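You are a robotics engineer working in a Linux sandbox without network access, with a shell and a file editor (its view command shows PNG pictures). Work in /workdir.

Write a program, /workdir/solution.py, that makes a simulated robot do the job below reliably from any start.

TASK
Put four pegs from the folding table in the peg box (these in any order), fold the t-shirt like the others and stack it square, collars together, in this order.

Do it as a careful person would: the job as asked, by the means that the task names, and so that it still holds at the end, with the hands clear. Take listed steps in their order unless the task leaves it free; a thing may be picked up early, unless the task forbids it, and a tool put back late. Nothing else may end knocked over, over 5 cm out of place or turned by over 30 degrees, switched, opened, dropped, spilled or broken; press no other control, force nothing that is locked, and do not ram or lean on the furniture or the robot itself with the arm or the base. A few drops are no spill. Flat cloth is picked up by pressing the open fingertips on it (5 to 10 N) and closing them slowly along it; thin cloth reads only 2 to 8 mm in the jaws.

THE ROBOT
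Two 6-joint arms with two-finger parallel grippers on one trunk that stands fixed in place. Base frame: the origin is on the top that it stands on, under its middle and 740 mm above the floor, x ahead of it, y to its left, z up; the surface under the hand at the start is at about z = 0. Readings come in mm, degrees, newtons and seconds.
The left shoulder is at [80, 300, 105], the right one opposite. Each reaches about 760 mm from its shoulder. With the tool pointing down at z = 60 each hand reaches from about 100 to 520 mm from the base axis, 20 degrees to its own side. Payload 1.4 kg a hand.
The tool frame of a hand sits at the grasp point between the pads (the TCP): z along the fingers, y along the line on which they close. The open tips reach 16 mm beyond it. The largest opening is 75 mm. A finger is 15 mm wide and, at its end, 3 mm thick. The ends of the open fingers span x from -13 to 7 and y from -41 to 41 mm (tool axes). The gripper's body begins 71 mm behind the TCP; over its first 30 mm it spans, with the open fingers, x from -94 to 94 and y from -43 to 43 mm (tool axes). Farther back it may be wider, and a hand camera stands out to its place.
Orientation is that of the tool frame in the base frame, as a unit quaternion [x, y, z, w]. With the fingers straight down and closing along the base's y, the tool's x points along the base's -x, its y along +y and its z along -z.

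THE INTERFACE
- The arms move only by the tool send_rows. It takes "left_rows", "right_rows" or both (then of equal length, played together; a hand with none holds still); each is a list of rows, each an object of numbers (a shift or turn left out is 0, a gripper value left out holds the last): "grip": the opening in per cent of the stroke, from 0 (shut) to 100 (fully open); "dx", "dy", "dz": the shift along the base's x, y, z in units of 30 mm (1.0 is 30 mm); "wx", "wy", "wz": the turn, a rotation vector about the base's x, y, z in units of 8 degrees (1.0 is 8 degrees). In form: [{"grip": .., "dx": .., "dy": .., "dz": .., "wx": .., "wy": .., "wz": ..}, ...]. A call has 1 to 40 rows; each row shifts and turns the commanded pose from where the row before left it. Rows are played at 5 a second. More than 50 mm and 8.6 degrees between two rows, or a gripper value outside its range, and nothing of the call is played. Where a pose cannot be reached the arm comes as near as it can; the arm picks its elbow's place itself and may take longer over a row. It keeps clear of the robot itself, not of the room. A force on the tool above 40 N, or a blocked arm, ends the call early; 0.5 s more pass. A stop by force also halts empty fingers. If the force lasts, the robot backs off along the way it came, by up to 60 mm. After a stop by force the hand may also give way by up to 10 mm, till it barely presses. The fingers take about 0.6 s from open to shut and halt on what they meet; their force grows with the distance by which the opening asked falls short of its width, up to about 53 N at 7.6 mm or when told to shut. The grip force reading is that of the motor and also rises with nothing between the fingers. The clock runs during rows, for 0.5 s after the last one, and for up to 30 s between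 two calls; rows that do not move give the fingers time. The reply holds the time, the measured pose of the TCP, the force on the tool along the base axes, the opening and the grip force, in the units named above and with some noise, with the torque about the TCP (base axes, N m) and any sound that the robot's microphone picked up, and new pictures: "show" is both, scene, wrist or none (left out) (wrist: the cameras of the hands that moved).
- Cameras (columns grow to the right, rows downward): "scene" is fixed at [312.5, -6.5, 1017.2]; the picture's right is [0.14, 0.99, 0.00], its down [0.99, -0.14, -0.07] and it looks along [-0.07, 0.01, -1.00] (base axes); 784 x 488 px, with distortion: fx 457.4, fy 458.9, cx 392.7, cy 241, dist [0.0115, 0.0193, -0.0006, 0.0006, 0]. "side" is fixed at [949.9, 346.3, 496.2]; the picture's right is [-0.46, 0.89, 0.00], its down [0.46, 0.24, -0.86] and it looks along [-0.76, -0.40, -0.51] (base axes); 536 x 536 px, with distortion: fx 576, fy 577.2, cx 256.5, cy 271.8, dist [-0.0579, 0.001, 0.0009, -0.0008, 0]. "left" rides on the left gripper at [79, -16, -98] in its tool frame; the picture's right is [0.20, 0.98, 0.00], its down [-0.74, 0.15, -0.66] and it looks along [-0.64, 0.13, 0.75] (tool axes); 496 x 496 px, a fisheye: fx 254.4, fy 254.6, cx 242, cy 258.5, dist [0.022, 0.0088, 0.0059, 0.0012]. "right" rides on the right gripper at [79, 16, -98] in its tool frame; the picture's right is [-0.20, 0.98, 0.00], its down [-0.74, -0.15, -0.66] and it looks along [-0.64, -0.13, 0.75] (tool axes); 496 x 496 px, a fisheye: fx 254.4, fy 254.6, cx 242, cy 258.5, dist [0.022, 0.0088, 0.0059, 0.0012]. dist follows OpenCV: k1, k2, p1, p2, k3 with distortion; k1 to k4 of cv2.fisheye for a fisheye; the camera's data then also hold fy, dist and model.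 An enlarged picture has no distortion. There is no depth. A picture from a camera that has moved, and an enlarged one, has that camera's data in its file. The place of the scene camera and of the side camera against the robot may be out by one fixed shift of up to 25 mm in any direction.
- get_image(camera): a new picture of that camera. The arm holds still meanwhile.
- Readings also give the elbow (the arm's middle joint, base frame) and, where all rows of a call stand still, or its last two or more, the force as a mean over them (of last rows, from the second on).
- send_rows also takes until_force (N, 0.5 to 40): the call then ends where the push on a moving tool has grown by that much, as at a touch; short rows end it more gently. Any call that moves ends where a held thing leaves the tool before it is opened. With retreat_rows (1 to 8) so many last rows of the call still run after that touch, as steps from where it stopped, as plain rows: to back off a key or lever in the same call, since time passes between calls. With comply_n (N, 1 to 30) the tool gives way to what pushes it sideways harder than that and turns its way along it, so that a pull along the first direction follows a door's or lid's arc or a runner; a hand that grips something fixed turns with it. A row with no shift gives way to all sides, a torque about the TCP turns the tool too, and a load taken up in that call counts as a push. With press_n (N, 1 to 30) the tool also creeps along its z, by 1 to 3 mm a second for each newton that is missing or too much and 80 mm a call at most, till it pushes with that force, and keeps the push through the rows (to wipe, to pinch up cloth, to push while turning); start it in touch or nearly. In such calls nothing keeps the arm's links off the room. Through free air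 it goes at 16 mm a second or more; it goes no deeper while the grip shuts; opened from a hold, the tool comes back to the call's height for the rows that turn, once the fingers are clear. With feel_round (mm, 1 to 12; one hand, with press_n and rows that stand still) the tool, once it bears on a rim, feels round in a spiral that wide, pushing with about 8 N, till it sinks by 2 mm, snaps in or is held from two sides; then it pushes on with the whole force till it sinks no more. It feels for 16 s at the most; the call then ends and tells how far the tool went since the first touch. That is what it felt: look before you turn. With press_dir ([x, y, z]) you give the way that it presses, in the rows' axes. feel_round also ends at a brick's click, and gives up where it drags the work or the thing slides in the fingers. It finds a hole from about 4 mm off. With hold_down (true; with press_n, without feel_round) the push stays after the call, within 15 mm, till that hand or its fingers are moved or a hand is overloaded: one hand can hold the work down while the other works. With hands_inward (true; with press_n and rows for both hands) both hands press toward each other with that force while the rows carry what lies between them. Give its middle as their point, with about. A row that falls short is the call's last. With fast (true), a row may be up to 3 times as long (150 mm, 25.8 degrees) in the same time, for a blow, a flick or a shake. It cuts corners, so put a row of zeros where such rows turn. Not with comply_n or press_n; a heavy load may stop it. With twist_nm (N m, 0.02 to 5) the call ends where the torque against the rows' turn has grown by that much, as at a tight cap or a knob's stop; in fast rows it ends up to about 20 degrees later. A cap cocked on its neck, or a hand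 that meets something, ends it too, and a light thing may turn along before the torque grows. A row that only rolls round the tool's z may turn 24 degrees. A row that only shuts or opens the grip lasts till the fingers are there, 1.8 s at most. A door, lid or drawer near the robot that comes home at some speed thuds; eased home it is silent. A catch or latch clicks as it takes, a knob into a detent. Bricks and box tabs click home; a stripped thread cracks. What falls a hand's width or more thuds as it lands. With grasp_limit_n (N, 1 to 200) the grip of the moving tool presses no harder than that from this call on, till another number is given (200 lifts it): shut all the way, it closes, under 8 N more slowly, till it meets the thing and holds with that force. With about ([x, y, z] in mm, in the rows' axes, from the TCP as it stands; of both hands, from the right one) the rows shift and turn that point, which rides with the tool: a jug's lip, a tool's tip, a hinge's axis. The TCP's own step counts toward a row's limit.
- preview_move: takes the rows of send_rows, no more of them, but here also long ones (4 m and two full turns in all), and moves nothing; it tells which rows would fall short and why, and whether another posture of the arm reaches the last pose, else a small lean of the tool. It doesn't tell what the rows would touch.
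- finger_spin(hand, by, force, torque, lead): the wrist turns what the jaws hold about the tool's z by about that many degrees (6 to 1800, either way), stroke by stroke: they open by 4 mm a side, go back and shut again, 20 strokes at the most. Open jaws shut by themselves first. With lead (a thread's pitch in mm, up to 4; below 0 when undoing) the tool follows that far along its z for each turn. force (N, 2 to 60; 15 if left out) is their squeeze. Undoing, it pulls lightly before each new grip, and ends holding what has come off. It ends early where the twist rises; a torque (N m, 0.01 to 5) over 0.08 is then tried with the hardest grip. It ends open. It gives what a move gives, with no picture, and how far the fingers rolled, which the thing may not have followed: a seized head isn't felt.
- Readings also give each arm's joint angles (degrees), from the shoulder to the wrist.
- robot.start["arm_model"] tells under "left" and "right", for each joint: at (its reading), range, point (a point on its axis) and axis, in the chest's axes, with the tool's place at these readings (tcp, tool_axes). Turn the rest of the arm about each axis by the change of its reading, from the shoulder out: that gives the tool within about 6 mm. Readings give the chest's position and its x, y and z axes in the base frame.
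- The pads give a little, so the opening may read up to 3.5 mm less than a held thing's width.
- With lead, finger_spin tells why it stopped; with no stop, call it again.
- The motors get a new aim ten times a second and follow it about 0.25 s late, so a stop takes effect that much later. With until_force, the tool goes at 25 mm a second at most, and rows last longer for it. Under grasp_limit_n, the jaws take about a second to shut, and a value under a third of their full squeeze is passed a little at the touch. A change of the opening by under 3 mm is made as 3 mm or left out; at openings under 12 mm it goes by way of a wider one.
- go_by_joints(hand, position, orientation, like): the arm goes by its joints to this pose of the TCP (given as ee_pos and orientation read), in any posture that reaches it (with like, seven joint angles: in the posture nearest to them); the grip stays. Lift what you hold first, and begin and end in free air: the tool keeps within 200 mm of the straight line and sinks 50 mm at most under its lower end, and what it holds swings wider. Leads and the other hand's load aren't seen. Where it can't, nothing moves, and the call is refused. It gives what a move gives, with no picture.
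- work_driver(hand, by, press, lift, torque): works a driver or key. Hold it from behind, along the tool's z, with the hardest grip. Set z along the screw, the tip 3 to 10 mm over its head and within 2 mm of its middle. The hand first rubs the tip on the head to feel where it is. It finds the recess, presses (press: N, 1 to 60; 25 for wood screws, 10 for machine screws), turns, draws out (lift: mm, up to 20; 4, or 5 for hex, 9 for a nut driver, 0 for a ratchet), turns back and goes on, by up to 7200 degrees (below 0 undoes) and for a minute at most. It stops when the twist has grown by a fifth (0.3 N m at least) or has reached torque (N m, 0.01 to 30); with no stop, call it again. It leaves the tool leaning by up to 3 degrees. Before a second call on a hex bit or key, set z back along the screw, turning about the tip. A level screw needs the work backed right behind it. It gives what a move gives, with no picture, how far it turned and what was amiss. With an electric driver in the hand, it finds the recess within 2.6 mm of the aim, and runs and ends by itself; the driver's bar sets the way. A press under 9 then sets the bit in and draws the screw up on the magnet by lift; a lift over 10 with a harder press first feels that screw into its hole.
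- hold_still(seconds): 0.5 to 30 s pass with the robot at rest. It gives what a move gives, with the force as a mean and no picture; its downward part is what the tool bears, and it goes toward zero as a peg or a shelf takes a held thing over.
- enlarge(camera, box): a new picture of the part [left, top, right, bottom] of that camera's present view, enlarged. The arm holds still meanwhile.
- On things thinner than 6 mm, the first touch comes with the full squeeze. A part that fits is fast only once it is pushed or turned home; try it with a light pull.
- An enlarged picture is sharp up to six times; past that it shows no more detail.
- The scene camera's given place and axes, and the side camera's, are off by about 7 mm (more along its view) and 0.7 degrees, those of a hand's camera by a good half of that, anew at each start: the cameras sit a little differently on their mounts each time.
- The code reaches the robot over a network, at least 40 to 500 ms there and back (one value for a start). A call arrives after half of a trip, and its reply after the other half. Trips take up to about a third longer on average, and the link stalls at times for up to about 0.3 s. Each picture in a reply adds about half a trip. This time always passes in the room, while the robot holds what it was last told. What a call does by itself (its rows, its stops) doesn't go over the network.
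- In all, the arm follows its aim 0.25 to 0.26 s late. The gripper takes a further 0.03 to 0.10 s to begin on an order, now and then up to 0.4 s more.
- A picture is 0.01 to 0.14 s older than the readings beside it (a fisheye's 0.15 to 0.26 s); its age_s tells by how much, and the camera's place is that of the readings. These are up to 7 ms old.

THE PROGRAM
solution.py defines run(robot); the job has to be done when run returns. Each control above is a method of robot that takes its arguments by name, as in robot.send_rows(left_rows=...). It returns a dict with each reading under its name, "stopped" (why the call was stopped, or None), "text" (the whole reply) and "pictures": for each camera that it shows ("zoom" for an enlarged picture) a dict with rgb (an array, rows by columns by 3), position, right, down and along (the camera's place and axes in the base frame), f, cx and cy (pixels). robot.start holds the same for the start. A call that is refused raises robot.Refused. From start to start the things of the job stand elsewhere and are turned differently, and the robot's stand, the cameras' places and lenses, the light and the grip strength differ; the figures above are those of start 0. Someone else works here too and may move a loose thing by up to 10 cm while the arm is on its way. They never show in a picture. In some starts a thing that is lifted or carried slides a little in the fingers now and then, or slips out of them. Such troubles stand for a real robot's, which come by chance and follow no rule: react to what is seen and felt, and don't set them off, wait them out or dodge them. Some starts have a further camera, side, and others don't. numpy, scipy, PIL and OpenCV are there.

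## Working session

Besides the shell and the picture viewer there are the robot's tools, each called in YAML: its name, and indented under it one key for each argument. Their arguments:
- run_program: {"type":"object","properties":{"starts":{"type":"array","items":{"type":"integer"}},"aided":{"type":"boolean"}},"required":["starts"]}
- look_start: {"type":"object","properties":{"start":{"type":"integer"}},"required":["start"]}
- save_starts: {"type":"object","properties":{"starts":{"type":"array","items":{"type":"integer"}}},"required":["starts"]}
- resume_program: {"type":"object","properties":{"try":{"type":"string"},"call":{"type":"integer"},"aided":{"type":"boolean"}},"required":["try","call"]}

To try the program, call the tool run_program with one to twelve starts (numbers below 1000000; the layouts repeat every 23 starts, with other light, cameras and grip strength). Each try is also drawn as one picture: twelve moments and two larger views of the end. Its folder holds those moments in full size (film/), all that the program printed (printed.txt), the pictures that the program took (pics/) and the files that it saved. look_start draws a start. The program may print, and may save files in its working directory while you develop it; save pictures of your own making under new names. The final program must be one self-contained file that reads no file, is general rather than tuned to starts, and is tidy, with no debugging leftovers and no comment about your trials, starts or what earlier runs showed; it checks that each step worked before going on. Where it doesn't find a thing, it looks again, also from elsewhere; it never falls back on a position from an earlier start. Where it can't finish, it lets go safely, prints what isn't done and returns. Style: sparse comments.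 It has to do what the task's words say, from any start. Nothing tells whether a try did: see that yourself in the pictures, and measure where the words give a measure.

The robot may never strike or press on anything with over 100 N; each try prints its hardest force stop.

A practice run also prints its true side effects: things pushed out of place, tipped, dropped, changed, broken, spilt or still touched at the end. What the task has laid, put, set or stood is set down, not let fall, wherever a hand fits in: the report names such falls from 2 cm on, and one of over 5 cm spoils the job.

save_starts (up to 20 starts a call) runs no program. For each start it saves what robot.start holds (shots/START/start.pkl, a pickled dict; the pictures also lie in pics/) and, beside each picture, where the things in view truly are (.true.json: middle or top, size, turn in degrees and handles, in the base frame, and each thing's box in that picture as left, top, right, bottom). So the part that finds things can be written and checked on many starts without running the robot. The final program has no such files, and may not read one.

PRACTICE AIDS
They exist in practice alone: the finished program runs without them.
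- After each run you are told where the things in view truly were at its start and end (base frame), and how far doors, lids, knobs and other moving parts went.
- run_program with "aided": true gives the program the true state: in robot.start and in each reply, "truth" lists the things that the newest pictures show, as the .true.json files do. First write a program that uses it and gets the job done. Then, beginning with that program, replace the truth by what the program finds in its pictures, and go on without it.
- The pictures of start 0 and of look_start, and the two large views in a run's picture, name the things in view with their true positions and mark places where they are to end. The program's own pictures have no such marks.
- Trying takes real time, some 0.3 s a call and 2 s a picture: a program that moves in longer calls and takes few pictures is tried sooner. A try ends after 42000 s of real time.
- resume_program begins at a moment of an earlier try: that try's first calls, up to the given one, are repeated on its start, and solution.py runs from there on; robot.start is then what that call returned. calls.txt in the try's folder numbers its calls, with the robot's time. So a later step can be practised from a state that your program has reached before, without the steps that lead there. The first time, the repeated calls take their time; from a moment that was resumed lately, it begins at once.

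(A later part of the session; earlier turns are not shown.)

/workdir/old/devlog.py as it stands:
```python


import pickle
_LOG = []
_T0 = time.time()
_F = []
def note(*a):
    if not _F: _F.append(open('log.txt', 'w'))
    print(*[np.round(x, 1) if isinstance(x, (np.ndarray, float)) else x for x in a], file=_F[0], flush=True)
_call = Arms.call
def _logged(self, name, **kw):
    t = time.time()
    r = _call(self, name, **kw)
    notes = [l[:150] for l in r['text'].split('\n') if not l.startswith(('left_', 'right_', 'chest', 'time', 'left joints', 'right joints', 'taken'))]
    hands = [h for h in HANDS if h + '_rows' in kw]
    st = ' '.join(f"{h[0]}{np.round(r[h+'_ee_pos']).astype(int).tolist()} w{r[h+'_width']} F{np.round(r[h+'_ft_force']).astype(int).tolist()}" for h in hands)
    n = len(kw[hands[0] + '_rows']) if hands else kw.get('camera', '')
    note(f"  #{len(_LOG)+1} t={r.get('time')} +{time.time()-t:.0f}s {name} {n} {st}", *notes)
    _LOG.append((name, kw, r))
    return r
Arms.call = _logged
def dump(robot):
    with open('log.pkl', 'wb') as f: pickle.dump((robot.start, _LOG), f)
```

```bash
cd /workdir && cat src/j_stack.py src/i_pile.py
```

```text
class Stacker(Folder):
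    """Brings the folded shirt onto the pile."""

    def __init__(self, bench):
        super().__init__(bench)
        self.pile = Pile(bench)

    def packet(self, mask, head):
        """Frame in the middle of the folded shirt, heading for the fold, with its length and width."""
        yaw = head + wrap(measure_packet(mask)[1] - head, 90)
        low, high = np.percentile(Frame((0, 0), yaw).of(GRID[mask]), (0.3, 99.7), axis=0)
        return Frame(Frame((0, 0), yaw)((low + high) / 2), yaw), *(high - low + CELL)

    def landing(self, reach=630, near=None):
        """The nearest pose of the pile, clear of the shirt, over which both hands can work."""
        pile, start = self.pile, self.pile.frame
        room = depth_in(self.bench.table & ~pile.cloth)
        ring = along(rectangle(np.zeros(2), 0, pile.length, pile.width)[[0, 1, 2, 3, 0]], 30)

        def cost(frame):
            far, close = ([arm.span(frame(end * pile.length / 2, 66 * SIDE[h])) for h, arm in self.rig.arms.items()] for end in (1, -1))
            excess = 4 * (32 - sample(room, frame(ring)).min()), 2 * (max(far + close) - reach), 2 * (240 - min(close)), 6 * (abs(frame.head + 12) - 30)
            offset = np.abs(start.of(frame.origin))
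            return np.sum(np.maximum(excess, 0)) + 0.15 * offset.sum() + 20 * (offset > 5).sum() + 1.5 * abs(frame.head - start.head) \
                + (0 if near is None else 0.5 * dist(frame.origin, near))

        if abs(wrap(start.head, 180)) < 45:
            frames = [Frame(start(s, u), start.head + turn) for s in range(-160, 161, 20) for u in range(-450, 451, 15)
                      for turn in range(-18, 19, 6) if abs(turn) <= 0.1 * abs(u)]
        else:
            frames = [Frame((x, y), head) for x in range(360, 620, 15) for y in range(-240, 240, 15) for head in range(-70, 20, 10)]
        best = min(frames, key=cost)
        note('landing', best, cost(best))  # dev
        return best

    def station(self, hand, w, source, goal, s, z):
        """The waypoint that has a hand's fingertips, which pinched at w by a source frame, at s and z by a goal frame."""
        arm = self.rig.arms[hand]
        fit = arm.within(waypoint(goal(s, source.of(w[:2])[1]), z + 8, w[3] + goal.head - source.head,
                                  rot_z(goal.head - source.head)[:2, :2] @ w[4:]))
        down = attitude(fit)[:, 2]
        return arm.within(raised(fit - np.r_[10 * down[:2], 0, 0, 0, 0], z + tip_drop(fit, 4)))

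    def fold_onto(self, mask, strip):
        """Hangs the strip by its collar end, lays its lower half on the pile and folds the upper half back over it."""
        goal, top, half = self.pile.frame, PILE_TOP, self.pile.length / 2 + 3
        jaw, sweep = self.style['end'][1], self.style['sweep']

        def creep(hand, w):
            return (jaw / 2 - 2) * closing_way(w, way(strip.head - 135 * SIDE[hand]))

        def course(hand, w):
            held = w + np.r_[creep(hand, w), 0, 0, 0, 0]
            s = strip.of(held[:2])[0]
            end = SHIRT_LENGTH - s - 14 - half
            free = half - end + 14
            stations = [(strip, s - 40, 70), (strip, s - 190, 290), (strip, s - 270, 440), (goal, -half - 15, top + free + 2 * half + 15),
                        (goal, 0, top + free + half), (goal, half + 8, top + free - 8),
                        (goal, 0, top + 12 + free - half), (goal, end + 25, top + 42), (goal, end, top + 16)]
            return [self.station(hand, held, strip, *station) for station in stations]

        paths = self.choose(self.end_pinches(mask, strip), course)
        if paths is None:
            raise Spoilt('the pile is out of reach')
        self.pinch(paths, {h: creep(h, path[1]) for h, path in paths.items()}, jaw)
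        self.carry({h: p[2:6] for h, p in paths.items()}, [150, 230, 230, 200], rest=2)
        self.snap()  # dev
        self.carry({h: p[6:8] for h, p in paths.items()}, 190)
        self.snap()  # dev
        self.carry({h: p[8:] for h, p in paths.items()}, [190, 170, 90], rest=1)
        note('laid', {h: self.rig.pos(h) - p[-1][:3] for h, p in paths.items()})  # dev
        self.snap()  # dev
        self.let_go(paths, dict.fromkeys(paths, -sweep * goal.axes[0]), 20 + sweep)

    def snap(self):  # dev
        self.rig.call('get_image', camera='side' if 'side' in self.rig.robot.start['pictures'] else 'scene')  # dev

    def transfer(self, mask, packet, long, hang):
        goal, top, half = self.pile.frame, PILE_TOP, self.pile.length / 2

        def course(hand, w):
            s = packet.of(w[:2])[0] - 14
            end = s + (long / 2 - half) * -0.0
            if hang:
                stations = [(packet, s + 5, 40), (packet, s + 20, 155), (packet, s + 20, long + 40), (goal, -half - 20, long + top),
                            (goal, -half - 15, long + top - 40), (goal, -10, top + 90), (goal, end - 25, top + 30), (goal, end, top + 10)]
            else:
                stations = [(packet, s + 10, 35), (goal, -half - 25, top + 25), (goal, -40, top + 20), (goal, end, top + 10)]
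            return [self.station(hand, w, packet, *station) for station in stations]

        self.style = dict(self.style, end=(0, 35, 16, 64))
        paths = self.choose(self.end_pinches(mask, packet), course)
        if paths is None:
            raise Spoilt('the pile is out of reach')
        self.pinch(paths, {h: 14 * closing_way(p[1], -packet.axes[0]) for h, p in paths.items()})
        if hang:
            self.carry({h: p[2:6] for h, p in paths.items()}, [130, 200, 220, 200])
            self.snap()  # dev
            self.carry({h: p[6:] for h, p in paths.items()}, [120, 170, 150, 90], rest=1)
        else:
            self.carry({h: p[2:] for h, p in paths.items()}, [100, 130, 130, 120], rest=1)
        note('laid', {h: self.rig.pos(h) - p[-1][:3] for h, p in paths.items()})  # dev
        self.let_go(paths, dict.fromkeys(paths, 9 * goal.axes[0]))


def fingertip(p, yaw, lean):
    """The waypoint that has the fingertips at p, low against the pile's bottom shirt."""
    w = waypoint(p, 0, yaw, lean)
    w[:3] = at(p, 11) - 13 * attitude(w)[:, 2]
    return w


class Pile:
    """The pile of folded shirts, which is slid into reach of both hands and back. Its frame heads for the fold."""

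    def __init__(self, bench):
        self.bench, self.rig = bench, bench.rig
        centre, collar, self.length, self.width = bench.pile
        self.home = self.frame = Frame(centre, wrap(collar + 180))
        self.top = PILE_TOP
        self.cloth = np.zeros(GRID.shape[:2], bool)

    def views(self):
        yield self.bench.look()
        for radius in (150, 200):
            view = self.rig.peek(self.frame.origin, radius)
            if view is not None:
                yield view

    def locate(self, before=None):
        loaded = self.top > PILE_TOP
        for view in self.views():
            mask = shirt_mask(view, self.bench.table, PILE_TOP + 6) if loaded else pile_mask(view, self.bench.table)[0]
            if mask.sum() > 6000 and (grown(mask, 6) & ~view.plan(PILE_TOP)[1]).sum() < 60:
                centre, yaw, length, width = measure_packet(mask)
                note('pile at', centre, yaw, length, width, self.frame)  # dev
                if dist((length, width), (self.length, self.width)) < (60 if loaded else 16):
                    guess = min((self.frame, before or self.frame), key=lambda frame: dist(frame.origin, centre)).head
                    self.frame = Frame(centre, guess + wrap(yaw - guess, 90 if loaded else 180))
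                    break
        self.bench.pile = self.frame.origin, self.frame.head + 180, self.length, self.width

    def clearance(self, hand, w, frame):
        """How far the gripper's body stays off the table, the cloth on it and the pile."""
        points = self.rig.arms[hand].shell(w)
        beside = (np.abs(frame.of(points[:, :2])) - (self.length / 2 + 5, self.width / 2 + 5)).max(1)
        i, j = np.clip(cell_of(points).astype(int), 0, np.array(self.cloth.shape) - 1).T
        return min((points[:, 2] - 20 * self.cloth[i, j]).min(), np.maximum(beside, points[:, 2] - self.top).min())

    def pusher(self, hand, contacts, frames):
        """(cost, path) of the ways to lead both fingertips through contacts, which head the way of the push."""
        arm, found = self.rig.arms[hand], []
        leans = sorted((abs(lean - 15) + 2.5 * abs(tilt), lean, tilt) for lean in range(-25, 46, 5) for tilt in (0, 6, -6, 12, -12))
        for yaw in arm.yaws(contacts[0].origin, contacts[0].head + 90):
            path = []
            for contact, frame in zip(contacts, frames):
                ways = ((cost, fingertip(contact.origin, yaw + contact.head - contacts[0].head, (lean, tilt) @ contact.axes))
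                        for cost, lean, tilt in leans)
                path.append(next(((cost, w) for cost, w in ways if arm.margin(w) > 3.5 and self.clearance(hand, w, frame) > -6), None))
            if None not in path:
                found.append((max(cost for cost, _ in path), hand, [w for _, w in path]))
        return found

    def push(self, direction, length, turn):
        """Pushes the pile along one of its axes, as far as one hand can."""
        rig, start = self.rig, self.frame
        back = (self.width if direction % 180 else self.length) / 2 + 7
        for share in (1, 0.75, 0.5, 0.3):
            frames = [Frame(start.origin + k * length * way(start.head + direction + k * turn / 2), start.head + k * turn)
                      for k in share * np.array([0, 0, 0.33, 0.67, 1, 1])]
            contacts = [Frame(f.origin - (back + gap) * way(f.head + direction), f.head + direction)
                        for f, gap in zip(frames, (26, 0, 0, 0, 0, 20))]
            for _, hand, path in sorted((o for h in HANDS for o in self.pusher(h, contacts, frames)), key=lambda o: o[0]):
                if rig.can_follow({hand: [raised(path[0], 110)] + path}):
                    note('push', hand, direction, length, turn, share, path[1], path[-2])  # dev
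                    rig.park([OTHER[hand]])
                    rig.travel({hand: raised(path[0], 110)}, opening=60)
                    if rig.move({hand: [raised(path[0], path[0][2] + 25)] + path}, speed=[150, 60, 70, 110, 110, 110, 110]):
                        self.frame = frames[-1]
                    rig.move({hand: rig.here(hand, 150)})
                    return True
        return False

    def clamp(self, hand, frames, gaps):
        """The path of one shut hand at its end of the pile, at gaps from it."""
        arm, found = self.rig.arms[hand], []
        end = SIDE[hand] * math.copysign(1, frames[0].axes[0][1])
        across = -45 * math.copysign(1, frames[0].axes[1][0])

        def best(frame, gap, roll):
            p = frame(end * (self.length / 2 + 9 + gap), across)
            az, options = arm.radial(p), []
            for swing in (0, 20, 40, 55):
                toward = az + np.clip(wrap(frame.head + 90 * (1 + end) - az), -swing, swing)
                ways = (fingertip(p, toward + roll, lean * way(toward)) for lean in range(22, 75, 4))
                w = next((w for w in ways if arm.margin(w) > 3.5), None)
                if w is not None:
                    options.append((min(self.clearance(hand, w, frame), 12) + 0.02 * swing, w))
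            return max(options, key=lambda option: option[0], default=(-99, None))

        for roll in range(-90, 91, 30):
            path = [best(frame, gap, roll) for frame, gap in zip(frames, gaps)]
            found.append((min(score for score, _ in path) - 0.01 * abs(roll), [w for _, w in path]))
        return [path for score, path in sorted(found, key=lambda option: -option[0]) if score > -12]

    def squeeze(self, goal):
        """Takes the pile between both hands and slides it toward a frame."""
        rig, start = self.rig, self.frame
        for share in (1, 0.7, 0.45):
            frames = [Frame(start.origin + k * (goal.origin - start.origin), start.head + k * (goal.head - start.head))
                      for k in share * np.array([0, 0, 0.25, 0.5, 0.75, 1, 1])]
            options = [self.clamp(h, frames, (26, -14, -14, -14, -14, -14, 22))[:3] for h in HANDS]
            paths = next((paths for paths in (dict(zip(HANDS, both)) for both in itertools.product(*options))
                          if rig.can_follow({h: [raised(p[0], 110)] + p for h, p in paths.items()})), None)
            if paths is None:
                continue
            note('squeeze', start, frames[-1], {h: (p[1], p[-2]) for h, p in paths.items()})  # dev
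            rig.travel({h: raised(p[0], 110) for h, p in paths.items()}, opening=0)
            rig.move({h: [raised(p[0], p[0][2] + 25), p[0]] for h, p in paths.items()}, speed=[150, 60], rest=1)
            lift = {h: np.r_[0, 0, np.clip(p[0][2] - rig.pos(h)[2], -8, 8), 0, 0, 0] for h, p in paths.items()}
            paths = {h: [w + lift[h] for w in p] for h, p in paths.items()}
            rig.move({h: p[1] for h, p in paths.items()}, speed=60, rest=1)
            note('lag', lift, {h: rig.pos(h) - rig.aim[h][:3] for h in HANDS})  # dev
            if rig.move({h: p[2:] for h, p in paths.items()}, speed=100):
                self.frame = frames[-1]
            rig.move({h: rig.here(h, 150) for h in HANDS})
            return True
        return False

    def slide(self, goal, slack, order=(0, 1)):
        """Returns whether the pile has come within slack of a frame."""
        for _ in range(6):
            before = self.frame
            offset, turn = before.of(goal.origin), wrap(goal.head - before.head)
            across = abs(wrap(self.home.head, 180)) > 45
            if np.linalg.norm(offset) < slack and abs(turn) < (12 if across else 25):
                return True
            worked = across and (abs(turn) > 12 or goal.origin[0] < before.origin[0] - slack) and self.squeeze(goal)
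            for axis in order:
                length = abs(offset[axis])
                if not worked and length > 0.6 * slack:
                    part = turn * length / np.abs(offset).sum() if axis == order[0] else turn
                    worked = self.push(int(90 * axis + 180 * (offset[axis] < 0)), length, np.clip(part, -0.12 * length, 0.12 * length))
            if not worked:
                return False
            self.locate(before)
        return False
```

```bash
cd /workdir && cat src/exp8.py src/devlog.py
```

```text
def truth_now(rig):
    T={}
    for e in _LOG[::-1]:
        if e[0] in('get_image','enlarge'):
            for t in e[2].get('truth') or []: T.setdefault(t['name'],t)
            break
    return T
def record(c,tag,p=None,radius=150):
    rig=c.rig
    if p is not None: rig.peek(np.array(p,float),radius)
    T=truth_now(rig)
    note('TRUTH',tag,_N[0],[(n[:10],t['centre'],t.get('size'),t.get('yaw')) for n,t in T.items() if 'shirt' in n])
def checkpoint(c,tag):
    c.rig.park(); B=c.bench; rig=c.rig
    _LOG.append(('state',dict(tag=tag,call=_N[0],errors={h:rig.arms[h].errors for h in HANDS},scene_error=rig.scene_error,homes=rig.homes,limits=B.limits,pile=B.pile,box=B.box,box_home=B.box_home,
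        home=(c.pile.home.origin,c.pile.home.head),frame=(c.frame.origin,c.frame.head),stage=c.stage,held=c.held,aim=dict(rig.aim),sent=dict(rig.sent)),{}))
    note('CHECKPOINT',tag,_N[0])
def run(robot):
    T0=time.time()
    try:
        rig=Rig(robot); B=Bench(rig); B.survey()
        try: B.stow_pegs(); B.clear_box()
        except Failed as e: note('FAILED',e); print(e)
        c=Stacker(B); P=c.pile; short=P.home.origin[0]>620
        key=min(VARIANTS,key=lambda k:dist(k,P.home.origin)); var,c.style=VARIANTS[key]; note('VARIANT',var,c.style,time.time()-T0)
        checkpoint(c,'heap'); spread=c.spread; further=c.open_further
        def timed(mask):
            if time.time()-T0>50*60: raise Failed('time')
            return further(mask)
        def spread2():
            r=spread(); checkpoint(c,'spread'); note('TIME',time.time()-T0); return r
        c.open_further=timed; c.spread=spread2
        try:
            for attempt in range(3):
                try: mask,strip,wide=c.fold_sides(); break
                except Spoilt as e: note('SPOILT',e)
            else: raise Failed('folds')
            checkpoint(c,'strip'); record(c,'strip',strip(300,0),150)
            if var!='i':
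                c.insist(lambda m:c.fold_end(m,strip,SHIRT_LENGTH-P.length-3))
                mask=c.see(); pk,long,wide=c.packet(mask,strip.head); note('packet',pk,long,wide,time.time()-T0); checkpoint(c,'packet'); record(c,'packet',pk.origin)
            P.cloth=grown(mask,4); P.locate()
            goal=c.landing() if var=='i' else c.landing(640,pk(long/2+150,0))
            note('slid',P.slide(goal,25),P.frame); record(c,'slid'); checkpoint(c,'slid')
            c.insist((lambda m:c.fold_onto(m,strip)) if var=='i' else lambda m:c.transfer(m,pk,long,var=='H'))
            checkpoint(c,'stacked'); record(c,'stacked',P.frame.origin); P.top=62; P.cloth[:]=False; P.locate()
        except (Failed,Spoilt) as e: note('FAILED',e); print(e)
        if dist(P.frame.origin,P.home.origin)>30 or abs(P.frame.head-P.home.head)>12:
            if short: note('back1',P.slide(Frame(P.home(0,-90),P.home.head),30),P.frame)
            note('back',P.slide(P.home,25,(1,0)),P.frame); record(c,'back',P.frame.origin)
        B.restore_box(); B.look(); note('END',time.time()-T0)
    except Exception as e:
        import traceback; note(traceback.format_exc()); print(repr(e)[:100])
    finally: dump(robot)
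def V(var,corner,end,sweep): return var,dict(corner=corner,end=end,sweep=sweep)
VARIANTS={(452,347):V('i',90,(0,35,16,64),9),(358,371):V('i',0,(0,35,16,64),35),(491,451):V('i',90,(90,35,10,64),9),(424,407):V('i',0,(90,24,10,66),25),
 (416,447):V('i',90,(45,35,14,72),25),(460,422):V('i',0,(0,26,11,64),25),(363,375):V('i',90,(90,24,12,66),9),(314,374):V('i',0,(45,26,11,74),9),
 (681,-121):V('H',90,(0,35,16,64),35),(710,-77):V('D',0,(90,24,10,66),25),(691,-65):V('D',90,(45,35,14,72),25),(720,-133):V('H',0,(0,26,11,64),25)}


import pickle, time
_LOG = []
_F = []
def _fmt(x):
    if isinstance(x, np.ndarray): return np.round(x, 1).tolist()
    if isinstance(x, (float, np.floating)): return round(float(x), 2)
    if isinstance(x, (list, tuple)): return [_fmt(y) for y in x]
    if isinstance(x, Frame): return _fmt([x.origin, x.head])
    if isinstance(x, dict): return {k: _fmt(y) for k, y in x.items()}
    return x
def note(*a):
    if not _F: _F.append(open('log.txt', 'w'))
    print(*(['mask'] if a[0] == 'mask' else [_fmt(x) for x in a]), file=_F[0], flush=True)
    if not str(a[0]).startswith('  #'): _LOG.append(('note', tuple(repr(x) if isinstance(x, (Exception, Frame)) else x for x in a), {}))
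_call = Rig.call
_N = [0]
def _logged(self, name, **kw):
    t = time.time()
    r = _call(self, name, **kw)
    _N[0] += 1
    notes = [l[:170] for l in r['text'].split('\n') if not l.startswith(('left_', 'right_', 'chest', 'time', 'left joints', 'right joints', 'taken', 'stops so far'))]
    hands = [h for h in HANDS if h + '_rows' in kw and h + '_ee_pos' in r]
    st = ' '.join(f"{h[0]}{np.round(self.pos(h)).astype(int).tolist()} w{r[h+'_width']} F{np.round(r[h+'_ft_force']).astype(int).tolist()}" for h in hands)
    n = len(kw[hands[0] + '_rows']) if hands else kw.get('camera', '')
    note(f"  #{_N[0]} t={r.get('time')} +{time.time()-t:.0f}s {name} {n} {st}", *notes)
    for x in r.get('truth') or []:
        if x['name'] == 'blue t-shirt' and name != 'preview_move' and r.get('pictures'): note('  # shirt', np.array(x['own_corners']).astype(int).tolist(), x['neck'], x['lies_open'])
    _LOG.append((name, kw, dict(r, call=_N[0], errors={h: self.arms[h].errors.copy() for h in HANDS}, scene_error=self.scene_error.copy(), aim={h: self.aim[h].copy() for h in HANDS},
                 reading={h: self.reading(h) for h in HANDS}, widths={h: self.width(h) for h in HANDS})))
    return r
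Rig.call = _logged
def dump(robot):
    with open('log.pkl', 'wb') as f: pickle.dump((robot.start, _LOG), f)
```

```bash
cd /workdir && cat src/g_cloth.py src/h_fold.py src/f_shirt.py
```

```text
JAW = 35.0
TURNS = (0, 20, -20, 40, -40, 65, -65, 90)


class Spoilt(Exception):
    """A move with the cloth went wrong; the shirt has to be looked at anew."""


class Cloth:
    """Seeing, pinching and laying the shirt. The stage tells how it was laid last, and held by which points."""

    def __init__(self, bench):
        self.bench, self.rig = bench, bench.rig
        self.frame = self.choose_frame()
        self.stage, self.held = 'heap', {}
        self.print_shows = False
        self.misses = 0

    def choose_frame(self):
        """Where the spread shirt lies clear of pile, table edge and trunk, and within reach of both hands."""
        bench, arms = self.bench, self.rig.arms
        room = depth_in(bench.table & ~filled(rectangle(*bench.pile)) & (GRID[..., 0] > 85))
        seen = View(self.rig.robot.start['pictures']['scene']).moved(self.rig.scene_error).plan()[1].astype(np.float32)
        shirt, swept = along(SHIRT, 30), along(np.array([(90, 240), (400, 200), (460, 0), (400, -200), (90, -240)], float), 30)

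        def cost(frame):
            excess = [2 * (20 - sample(room, frame(shirt)).min()), -sample(room, frame(swept)).min()]
            for hand, arm in arms.items():
                side = SIDE[hand]
                across = frame(40, -140 * side)
                pole = abs(arm.base @ way(heading(across - arm.base) + 90))
                excess += [1.5 * (178 - arm.span(frame(25, 140 * side))), 0.4 * (arm.span(across) - 480), 2 * (120 - pole),
                           0.4 * (arm.span(frame(330, -50 * side)) - 540), 0.7 * (arm.span(frame(470, 140 * side)) - 590)]
            return np.sum(np.maximum(excess, 0) ** 2) + 3 * abs(frame.head) + 600 * (1 - sample(seen, frame(shirt)).mean())

        frames = [Frame((x, y), head) for x in range(108, 205, 8) for y in range(-120, 81, 10) for head in range(-40, 41, 5)]
        best = min(frames, key=cost)
        note('frame', best.origin, best.head, cost(best))  # dev
        return best

    def see(self):
        """The shirt's mask on the table, pieced together from as many pictures as it takes."""
        view = self.bench.look(self.frame([(-30, -300), (-30, 300), (500, 300), (500, -300)]))
        cloth, white, known = np.zeros((3, *GRID.shape[:2]), bool)
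        spots = [np.array(spot, float) for spot in SEARCH_SPOTS]
        for attempt in range(10):
            if view is not None:
                shown, pale, seen = cloth_in(view, self.bench.table)
                seen = grown(seen, -4)
                cloth |= shown & seen & ~known
                white |= pale & seen & ~known
                known |= seen
            mask = ndimage.binary_fill_holes(largest(cloth))
            cut = grown(mask, 6) & ~known & self.bench.table
            if mask.sum() > 3000 and (cut.sum() < 15 or attempt > 4):
                self.print_shows = (white & mask).sum() > 100
                note('mask', np.packbits(mask))  # dev
                return mask
            if attempt == 0:
                view = self.rig.scene_view()
            else:
                view = self.rig.peek(GRID[largest(cut)].mean(0) if mask.sum() > 500 and cut.any() else spots.pop(0), 130)
        raise Failed('the t-shirt was not found')

    def footprint(self, mask):
        """A heap's mask less the table that it merely hides from the scene camera."""
        centre = GRID[mask].mean(0)
        behind = heading(centre - self.rig.robot.start['pictures']['scene']['position'][:2])
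        for turn in (0, 100, -100, 180):
            if loose_end(mask)[1] >= 24:
                break
            view = self.rig.peek(centre + 110 * way(behind + turn), 110)
            if view is not None:
                shown, _, seen = cloth_in(view, self.bench.table)
                carved = largest(mask & (grown(shown, 2) | ~grown(seen, -4)))
                mask = ndimage.binary_fill_holes(carved) if carved.sum() > 0.6 * mask.sum() else mask
        return mask

    def pinches(self, hand, p, closing, strictness=0.3):
        """(cost, waypoint) of the ways to pinch at p, closing as nearly as may be along a heading."""
        return [(0.6 * cost + strictness * abs(turn), w - np.r_[8 * attitude(w)[:2, 2], 0, 0, 0, 0]) for turn in TURNS
                for cost, w in self.bench.grips(hand, p, closing + turn, JAW, 0, (0, 6, -6, 12, -12))]

    def tip_pinches(self, hand, mask, tip):
        into = inward(mask, tip)
        return self.pinches(hand, tip + (18 + 4 * self.misses) * into, heading(into))

    def shortlist(self, hand, options, onward):
        """(cost, path, spheres) of a hand's cheapest pinches that differ and that keep the arm clear."""
        arm, kept, attitudes = self.rig.arms[hand], [], []
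        for cost, w in sorted(options, key=lambda option: option[0]):
            R = attitude(w)
            if len(kept) < 30 and all(np.sum(R * other) < 1 + 2 * math.cos(math.radians(9)) for other in attitudes):
                attitudes.append(R)
                path = [raised(w, 70), w] + onward(hand, w)
                spheres = arm.sweep(path)
                room = min(arm.room(spheres), self.bench.headroom(hand, w), self.bench.headroom(hand, path[-1]))
                kept += [(cost + 3 * max(0, 8 - room), path, spheres)] if room > -3 else []
        return kept

    def choose(self, options, onward=lambda hand, w: []):
        """The paths, from above the pinch on, of the best pinches that the hands can make together; else None."""
        def cost(both):
            gap = gaps_between(both[0][2], both[1][2]).min() if len(both) > 1 else 99
            return sum(option[0] for option in both) + 3 * max(0, 14 - gap) + 6 * max(0, 4 - gap)

        lists = [self.shortlist(hand, found, onward) for hand, found in options.items()]
        ranked, refused = [(cost(both), both) for both in itertools.product(*lists)], []
        for _ in range(min(14, len(ranked))):
            _, both = min(ranked, key=lambda r: r[0] + 12 * sum(option is other for option in r[1] for other in refused))
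            ranked = [r for r in ranked if r[1] is not both]
            paths = {hand: option[1] for hand, option in zip(options, both)}
            note('try', cost(both), [option[0] for option in both])  # dev
            if self.rig.can_follow(paths):
                return paths
            refused += both
        return None

    def pinch(self, paths, creep=None, jaw=JAW):
        """Presses the open fingertips on the cloth and closes them slowly, shifting by creep meanwhile."""
        rig = self.rig
        grips = {hand: path[1] for hand, path in paths.items()}
        note('pinch', grips)  # dev
        rig.park([hand for hand in HANDS if hand not in grips])
        if not rig.travel({hand: path[0] for hand, path in paths.items()}, opening=jaw):
            raise Spoilt('the arms did not get to the cloth')
        rig.move({h: [raised(w, w[2] + 24), raised(w, w[2] - 9 - 2 * self.misses)] for h, w in grips.items()}, speed=[150, 58])
        lacking = {h: np.clip(8 - (rig.pos(h)[2] - rig.aim[h][2]), 0, 8) for h in grips}
        note('lacking', lacking, {h: rig.pos(h) - w[:3] for h, w in grips.items()})  # dev
        rig.play({h: [rig.here(h, rig.aim[h][2] - lacking[h] + wiggle, share * creep[h] if creep else (0, 0))
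                      for share, wiggle in ((0, -1.2), (0.3, 0), (0.55, -1.2), (0.8, 0), (1, -1.2))] for h in grips},
                 {1: 0.77 * jaw, 2: 0.55 * jaw, 3: 12, 4: 0})
        if not self.holding(grips):
            self.misses = min(self.misses + 1, 3)
            self.let_go(grips)
            raise Spoilt('a pinch came up empty')
        self.misses = 0
        self.stage = 'heap'

    def holding(self, hands):
        return all(self.rig.width(hand) > 0.4 for hand in hands)

    def let_go(self, hands, shifts=None, speed=20):
        rig, shifts = self.rig, shifts or dict.fromkeys(hands, (0, 0))
        rig.move({h: [rig.here(h, rig.aim[h][2] + rise, shifts[h]) for rise in (0, 20, 55)] for h in hands},
                 speed=[speed, 60, 200], opening=[26, None, None])

    def carry(self, paths, speed=230.0, **options):
        """Moves the held cloth; after a slip or a stop one hand lays it out."""
        if self.rig.move(paths, speed, **options) and self.holding(paths):
            return
        note('carry failed', self.rig.last['text'][:200])  # dev
        held = [hand for hand in paths if self.holding([hand])]
        for hand in paths:
            if hand not in held[:1]:
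                self.let_go([hand])
                self.rig.park([hand])
        if held:
            self.draw_out(held[0], held[0], 'rough')
        raise Spoilt('the cloth slipped or the arm was stopped')

    def over(self, hand, p, z, yaw=None):
        az = self.rig.arms[hand].radial(p)
        return waypoint(p, z, az if yaw is None else az + np.clip(yaw - az, -95, 95))

    def draw_out(self, hand, side, stage):
        """Lifts the shirt clear and lays it out long, with the held point toward a side."""
        rig = self.rig
        start, end = self.frame(np.array([(55, -190), (345, 235)] if hand == side else [(345, -220), (95, 210)]) * (1, SIDE[side]))
        here = rig.aim[hand]
        rig.move({hand: [raised(here, max(here[2], 130)), self.over(hand, (here[:2] * 3 + start) / 4, max(here[2], 400)),
                         self.over(hand, start, 560)]}, 320)
        if self.holding([hand]):
            rig.move({hand: [self.over(hand, start, 520), self.over(hand, end + 0.06 * (start - end), 50), self.over(hand, end, 24)]},
                     [230, 230, 110])
        if self.holding([hand]):
            self.stage, self.held = stage, {side: end}
        self.let_go([hand])

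    def lay_line(self, mask, tip, side, stage='line'):
        options = {hand: self.tip_pinches(hand, mask, tip) for hand in HANDS}
        for hand in sorted(HANDS, key=lambda h: min((cost for cost, _ in options[h]), default=999)):
            paths = self.choose({hand: options[hand]})
            if paths:
                self.pinch(paths)
                return self.draw_out(hand, side, stage)
        self.stage = 'heap'
        raise Spoilt('the tip is out of reach')

    def lay_pair(self, mask, tips, stage):
        """Hangs the shirt taut from two tips and lays it toward the trunk."""
        rig, frame = self.rig, self.frame
        drop, widest, step = (410, 300, 12) if stage == 'hem' else (345, 480, 24)
        paths = self.choose({hand: self.tip_pinches(hand, mask, tips[hand]) for hand in HANDS})
        if paths is None:
            side = min(HANDS, key=lambda hand: np.abs(frame.of(tips[hand]) - (200, 0)).max())
            return self.lay_line(mask, tips[side], side)
        grips = {hand: path[1] for hand, path in paths.items()}
        span = grips['left'][:2] - grips['right'][:2]
        gap, turn = float(np.linalg.norm(span)) - 10, wrap(frame.head + 90 - heading(span))

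        def both(s, z):
            return {h: self.over(h, frame(s, SIDE[h] * gap / 2), z, grips[h][3] + turn) for h in HANDS}

        def fits(s, z):
            return all(rig.arms[h].fitted(w) is not None and rig.arms[h].room(rig.arms[h].sweep(w)) > 4 for h, w in both(s, z).items())

        self.pinch(paths)
        self.carry({h: [rig.here(h, 120), both(290, drop + 60)[h]] for h in HANDS}, 300)
        slack = gap - dist(rig.pos('left'), rig.pos('right'))
        while gap + step < widest:
            gap += step
            self.carry(both(290, drop + 60))
            lag = gap - dist(rig.pos('left'), rig.pos('right')) - slack
            note('stretch', gap, lag, slack)  # dev
            if lag > 7:
                gap -= lag
                break
        near = next((s for s in range(25, 200, 5) if fits(s, 22)), 200)
        far = next((s for s in range(near + drop + 90, 200, -5) if fits(s, drop + 25)), 200)
        note('lay', gap, near, far)  # dev
        stations = (far, drop + 25), (near + 45, 50), (near, 22)
        self.carry({h: [both(*station)[h] for station in stations] for h in HANDS}, [260, 230, 110])
        self.let_go(HANDS)
        self.stage, self.held = stage, {h: w[:2] for h, w in both(near, 0).items()}

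    def held_tip(self, mask, side, away):
        """The tip of the outline by which the shirt was held on a side."""
        rim = outline(mask)
        offsets = np.linalg.norm(rim - self.held[side], axis=1)
        close = rim[offsets < offsets.min() + 35]
        return close[np.argmax(np.linalg.norm(close - away, axis=1))]

    def open_further(self, mask):
        """One step from a heap by way of a line, the diagonal and the sleeves to a shirt laid by its hem."""
        if self.stage == 'heap':
            mask = self.footprint(mask)
            tip, lobe = loose_end(mask)
            note('lobe', tip, lobe)  # dev
            return self.lay_line(mask, tip, 'right', 'line' if lobe >= 17 else 'rough')
        if self.stage in ('rough', 'line'):
            side, = self.held
            tip = farthest(mask, self.held[side])
            if self.stage == 'rough':
                return self.lay_line(mask, tip, OTHER[side])
            return self.lay_pair(mask, {side: self.held_tip(mask, side, tip), OTHER[side]: tip}, 'diagonal')
        hem = find_hem(mask, self.frame.head + 180, 9 if self.stage == 'sleeves' else 5)
        if hem:
            lead = (hem[1] - hem[2]) @ self.frame.axes[1]
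            swap = self.print_shows if abs(lead) < 130 else lead < 0
            return self.lay_pair(mask, dict(zip(HANDS, hem[:0:-1] if swap else hem[1:])), 'hem')
        rim = outline(mask)
        tip = rim[np.argmax(self.frame.of(rim)[:, 0])]
        side = max(HANDS, key=lambda hand: dist(self.held[hand], tip))
        if self.stage == 'sleeves':
            return self.lay_line(mask, tip, OTHER[side])
        if self.print_shows:
            return self.lay_line(mask, tip, side)
        return self.lay_pair(mask, {side: self.held_tip(mask, side, tip), OTHER[side]: tip}, 'sleeves')

    def spread(self):
        """Opens the shirt out on its front, with the collar away from the trunk. Returns its mask and hem frame."""
        repeats = 0
        for _ in range(18):
            mask = self.see()
            note('stage', self.stage, self.print_shows)  # dev
            try:
                if self.stage != 'hem':
                    self.open_further(mask)
                    continue
                hem = find_hem(mask, self.frame.head, 7.5)
                if hem and abs(wrap(hem[0].head - self.frame.head)) < 30 and not self.print_shows:
                    fit = register(mask, hem[0])
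                    body, sleeves = flaws(mask, fit)
                    note('open', body, sleeves, fit.origin, fit.head)  # dev
                    if body < 18 + 4 * repeats and sleeves < 12 + 20 * repeats and dist(fit.origin, self.frame.origin) < 60:
                        return mask, fit
                    repeats += 1
                    if repeats % 2:
                        self.lay_pair(mask, dict(zip(HANDS, hem[1:])), 'hem')
                        continue
                corner = self.held_tip(mask, 'left' if self.print_shows else 'right', self.frame(200, 0))
                self.lay_line(mask, corner, 'right')
            except Spoilt as trouble:
                note('spoilt', trouble)  # dev
        raise Failed('the t-shirt could not be spread out')


def closing_way(w, toward):
    """The level direction in which the jaws close, on the side of a given direction."""
    line = unit(attitude(w)[:2, 1])
    return line * math.copysign(1, line @ toward)


class Folder(Cloth):
    """Folds the spread shirt like those on the pile."""
    style = dict(corner=90, end=(0, 35, 16, 64), sweep=9)  # dev

    def turn_over(self, options, line, insides, thickness, jaw=JAW, sweep=9):
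        """Carries a flap across a fold line, given as a frame that heads the way the flap goes."""
        def creep(hand, w):
            return (jaw / 2 - 2) * closing_way(w, insides[hand])

        def arc(hand, w):
            s, u = line.of(w[:2] + creep(hand, w))
            path = [waypoint(line(s * math.cos(a) - thickness * a / math.pi, u),
                             w[2] + (14 - 0.62 * s) * math.sin(a) + (thickness + 4) * a / math.pi, w[3], w[4:])
                    for a in np.radians((30, 65, 100, 135, 160, 180))]
            end = self.rig.arms[hand].within(path[-1])
            return path[:-1] + [raised(end, thickness + 4 + tip_drop(end, 26))]

        paths = self.choose(options, arc)
        if paths is None:
            self.misses += 1
            raise Spoilt('the flap is out of reach')
        self.pinch(paths, {h: creep(h, path[1]) for h, path in paths.items()}, jaw)
        self.carry({h: path[2:] for h, path in paths.items()}, [130, 190, 190, 190, 150, 90], rest=1)
        note('turned', {h: self.rig.pos(h) - p[-1][:3] for h, p in paths.items()})  # dev
        self.let_go(paths, dict.fromkeys(paths, sweep * line.axes[0]), 20 + sweep)

    def fold_side(self, mask, hem, hand, half_width):
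        side, rim = SIDE[hand], outline(mask)
        s, u = hem.of(rim).T * [[1], [side]]
        sleeve = rim[np.argmax(np.where(s > 240, u - 0.15 * np.abs(s - 345), -999))]
        into = inward(mask, sleeve)
        corner = np.array([s[(u > 90) & (u < 125)].min(), side * np.percentile(u[(s < 110) & (u > 130)], 70)])
        across, inset = hem.head - 90 * side, 17 + 4 * self.misses
        turn = self.style['corner']
        shift = np.array([19, -(inset - 9 * (turn == 0)) * side])
        options = {hand: self.pinches(hand, sleeve + (inset + 2) * into, across, 0.6),
                   OTHER[hand]: self.pinches(OTHER[hand], hem(corner + shift), hem.head - turn * side, 0.6)}
        insides = {hand: into, OTHER[hand]: way(hem.head - 45 * side)}
        self.turn_over(options, Frame(hem(0, side * half_width), across), insides, 6)

    def end_pinches(self, mask, strip):
        """Pinches for both corners of the far end of a strip."""
        turn, jaw, inset, offset = self.style['end']
        s, u = strip.of(outline(mask)).T
        middle, options = np.mean(np.percentile(u[s > s.max() - 130], (3, 97))), {}
        for hand in HANDS:
            across = middle + offset * SIDE[hand]
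            p = strip(s[np.abs(u - across - 8 * SIDE[hand]) < 6].max() - inset - 4 * self.misses, across)
            options[hand] = self.pinches(hand, p, strip.head + turn * SIDE[hand], 1.2)
        return options

    def fold_end(self, mask, strip, line):
        across = Frame(strip(line, 0), strip.head + 180)
        insides = {h: way(strip.head - 135 * SIDE[h]) for h in HANDS}
        self.turn_over(self.end_pinches(mask, strip), across, insides, 12, self.style['end'][1], self.style['sweep'])

    def insist(self, step):
        """Repeats a step for as long as its pinch comes up empty and the shirt stays as it was."""
        while True:
            try:
                return step(self.see())
            except Spoilt:
                if not 0 < self.misses < 3:
                    raise

    def fold_sides(self):
        """Returns the frame of the strip, in the middle of its hem."""
        half = self.bench.pile[3] / 2 + 2
        mask, hem = self.spread()
        self.fold_side(mask, hem, 'left', half - 7)

        def second(mask):
            fit = register(mask, hem, (-200, 60))
            s, u = fit.of(outline(mask)).T
            edge = np.median(u[(s > 70) & (s < 370) & (u > 0)])
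            note('left folded', fit.origin, fit.head, edge, u.max())  # dev
            self.fold_side(mask, fit, 'right', half - 7 - np.clip(edge - half, -12, 12) / 2)
            return fit

        hem = self.insist(second)
        mask = self.see()
        centre, yaw, long, wide = measure_packet(mask)
        note('strip', centre, yaw, long, wide)  # dev
        yaw = hem.head + wrap(yaw - hem.head, 180)
        return mask, Frame(centre + (long / 2 - SHIRT_LENGTH) * way(yaw), yaw), wide


HALF_SHIRT = np.array([(0, 155), (272, 160), (260, 203), (345, 243), (392, 160), (432, 55), (420, 30), (416, 0)], float)
SHIRT = np.vstack([HALF_SHIRT, HALF_SHIRT[-2::-1] * (1, -1)])
SHIRT_LENGTH = 432.0


class Frame:
    """Coordinates along a heading (s) and to the left of it (u)."""

    def __init__(self, origin, head):
        self.origin, self.head = np.array(origin, float), head
        self.axes = np.array([way(head), way(head + 90)])

    def __call__(self, *su):
        return self.origin + np.squeeze(su) @ self.axes

    def of(self, points):
        return (points - self.origin) @ self.axes.T


def cloth_in(view, table, z=4.0):
    """Where a view shows the shirt, where its white print, and where anything at all."""
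    rgb, seen = view.plan(z)
    r, g, b = cv2.split(rgb)
    blue = grown(grown(seen & table & (b > 1.2 * r) & (b > 1.05 * g), -2), 2)
    within = ndimage.binary_fill_holes(grown(grown(blue, 20), -20))
    white = grown(grown(seen & within & ~blue & (r < 1.5 * b) & (g > 1.1 * np.median(g[blue] if blue.any() else g)), -2), 2)
    return blue | white, white, seen


def shirt_mask(view, table, z=4.0):
    return ndimage.binary_fill_holes(largest(cloth_in(view, table, z)[0]))


def outline(mask, tolerance=0.0):
    contour = max(cv2.findContours(mask.astype(np.uint8), cv2.RETR_EXTERNAL, cv2.CHAIN_APPROX_NONE)[0], key=len)
    return place_of((cv2.approxPolyDP(contour, tolerance / CELL, True) if tolerance else contour)[:, 0, ::-1])


def depth_in(mask):
    """Distance from the mask's edge, negative outside."""
    inner, outer = (cv2.distanceTransform(m.astype(np.uint8), cv2.DIST_L2, 5) for m in (mask, ~mask))
    return CELL * np.where(mask, inner - 0.5, 0.5 - outer)


def along(corners, step=10.0):
    return np.vstack([np.linspace(a, b, max(2, int(dist(a, b) / step))) for a, b in zip(corners, corners[1:])])


def inward(mask, point):
    points = GRID[mask]
    return unit(points[np.linalg.norm(points - point, axis=1) < 45].mean(0) - point)


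def loose_end(mask):
    """The tip of the lobe that sticks out most from a heap, and by how much it does."""
    rim = outline(largest(grown(grown(mask, -12), 12)))
    beyond = -sample(depth_in(grown(grown(mask, -30), 30)), rim)
    return rim[beyond.argmax()], beyond.max()


def farthest(mask, point):
    rim = outline(mask)
    return rim[np.argmax(np.linalg.norm(rim - point, axis=1))]


def find_hem(mask, head, tolerance):
    """Frame in the middle of the hem, expected to head one way, and the hem's corners; None if no hem shows."""
    depth, found = depth_in(mask), []
    for left, right in itertools.permutations(outline(mask, 6), 2):
        half = dist(left, right) / 2
        hem = Frame((left + right) / 2, heading(left - right) - 90)
        if 120 < half < 170 and sample(depth, hem([(70, 0)] * 2))[0] > 40:
            misfit = sample(depth, hem(along([(110, half), (0, half), (0, -half), (110, -half)])))
            found.append((np.sqrt(np.mean(misfit ** 2)) + 0.12 * abs(half - 153) + 4 * (abs(wrap(hem.head - head)) > 40), hem, left, right))
    best = min(found, key=lambda option: option[0], default=None)
    note('hem', best and (best[0], best[1].origin, best[1].head, dist(*best[2:])))  # dev
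    return best[1:] if best and best[0] < tolerance else None


def register(mask, frame, limits=(-200, 200)):
    """The frame moved so that the shirt's sides and neck, as far as they lie within limits across it, fit the outline."""
    pattern = along(np.vstack([SHIRT[-1:], SHIRT]))
    s, u = pattern.T
    pattern = pattern[(u > limits[0]) & (u < limits[1]) & (s > 60) & ((s < 250) | (np.abs(u) < 120))]
    depth = depth_in(mask)
    fit = optimize.least_squares(lambda x: sample(depth, Frame(frame.origin + x[:2] - 100, frame.head + (x[2] - 100) / 3)(pattern)),
                                 np.full(3, 100.0), diff_step=0.01, loss='soft_l1', f_scale=3).x - 100
    return Frame(frame.origin + fit[:2], frame.head + fit[2] / 3)


def flaws(mask, hem):
    """How far the outline misses that of the spread shirt, at the body and at the sleeves."""
    half = along(np.array([(45, 0), (45, 155), (250, 160), (385, 135), (432, 55), (416, 0)], float))
    depth, s = depth_in(mask), hem.of(outline(mask))[:, 0]
    body = max(-sample(depth, hem(np.vstack([half, half * (1, -1)]))).min(), -s.min(), s.max() - SHIRT_LENGTH)
    return body, -sample(depth, hem([(315, 190), (315, -190)])).min()
```

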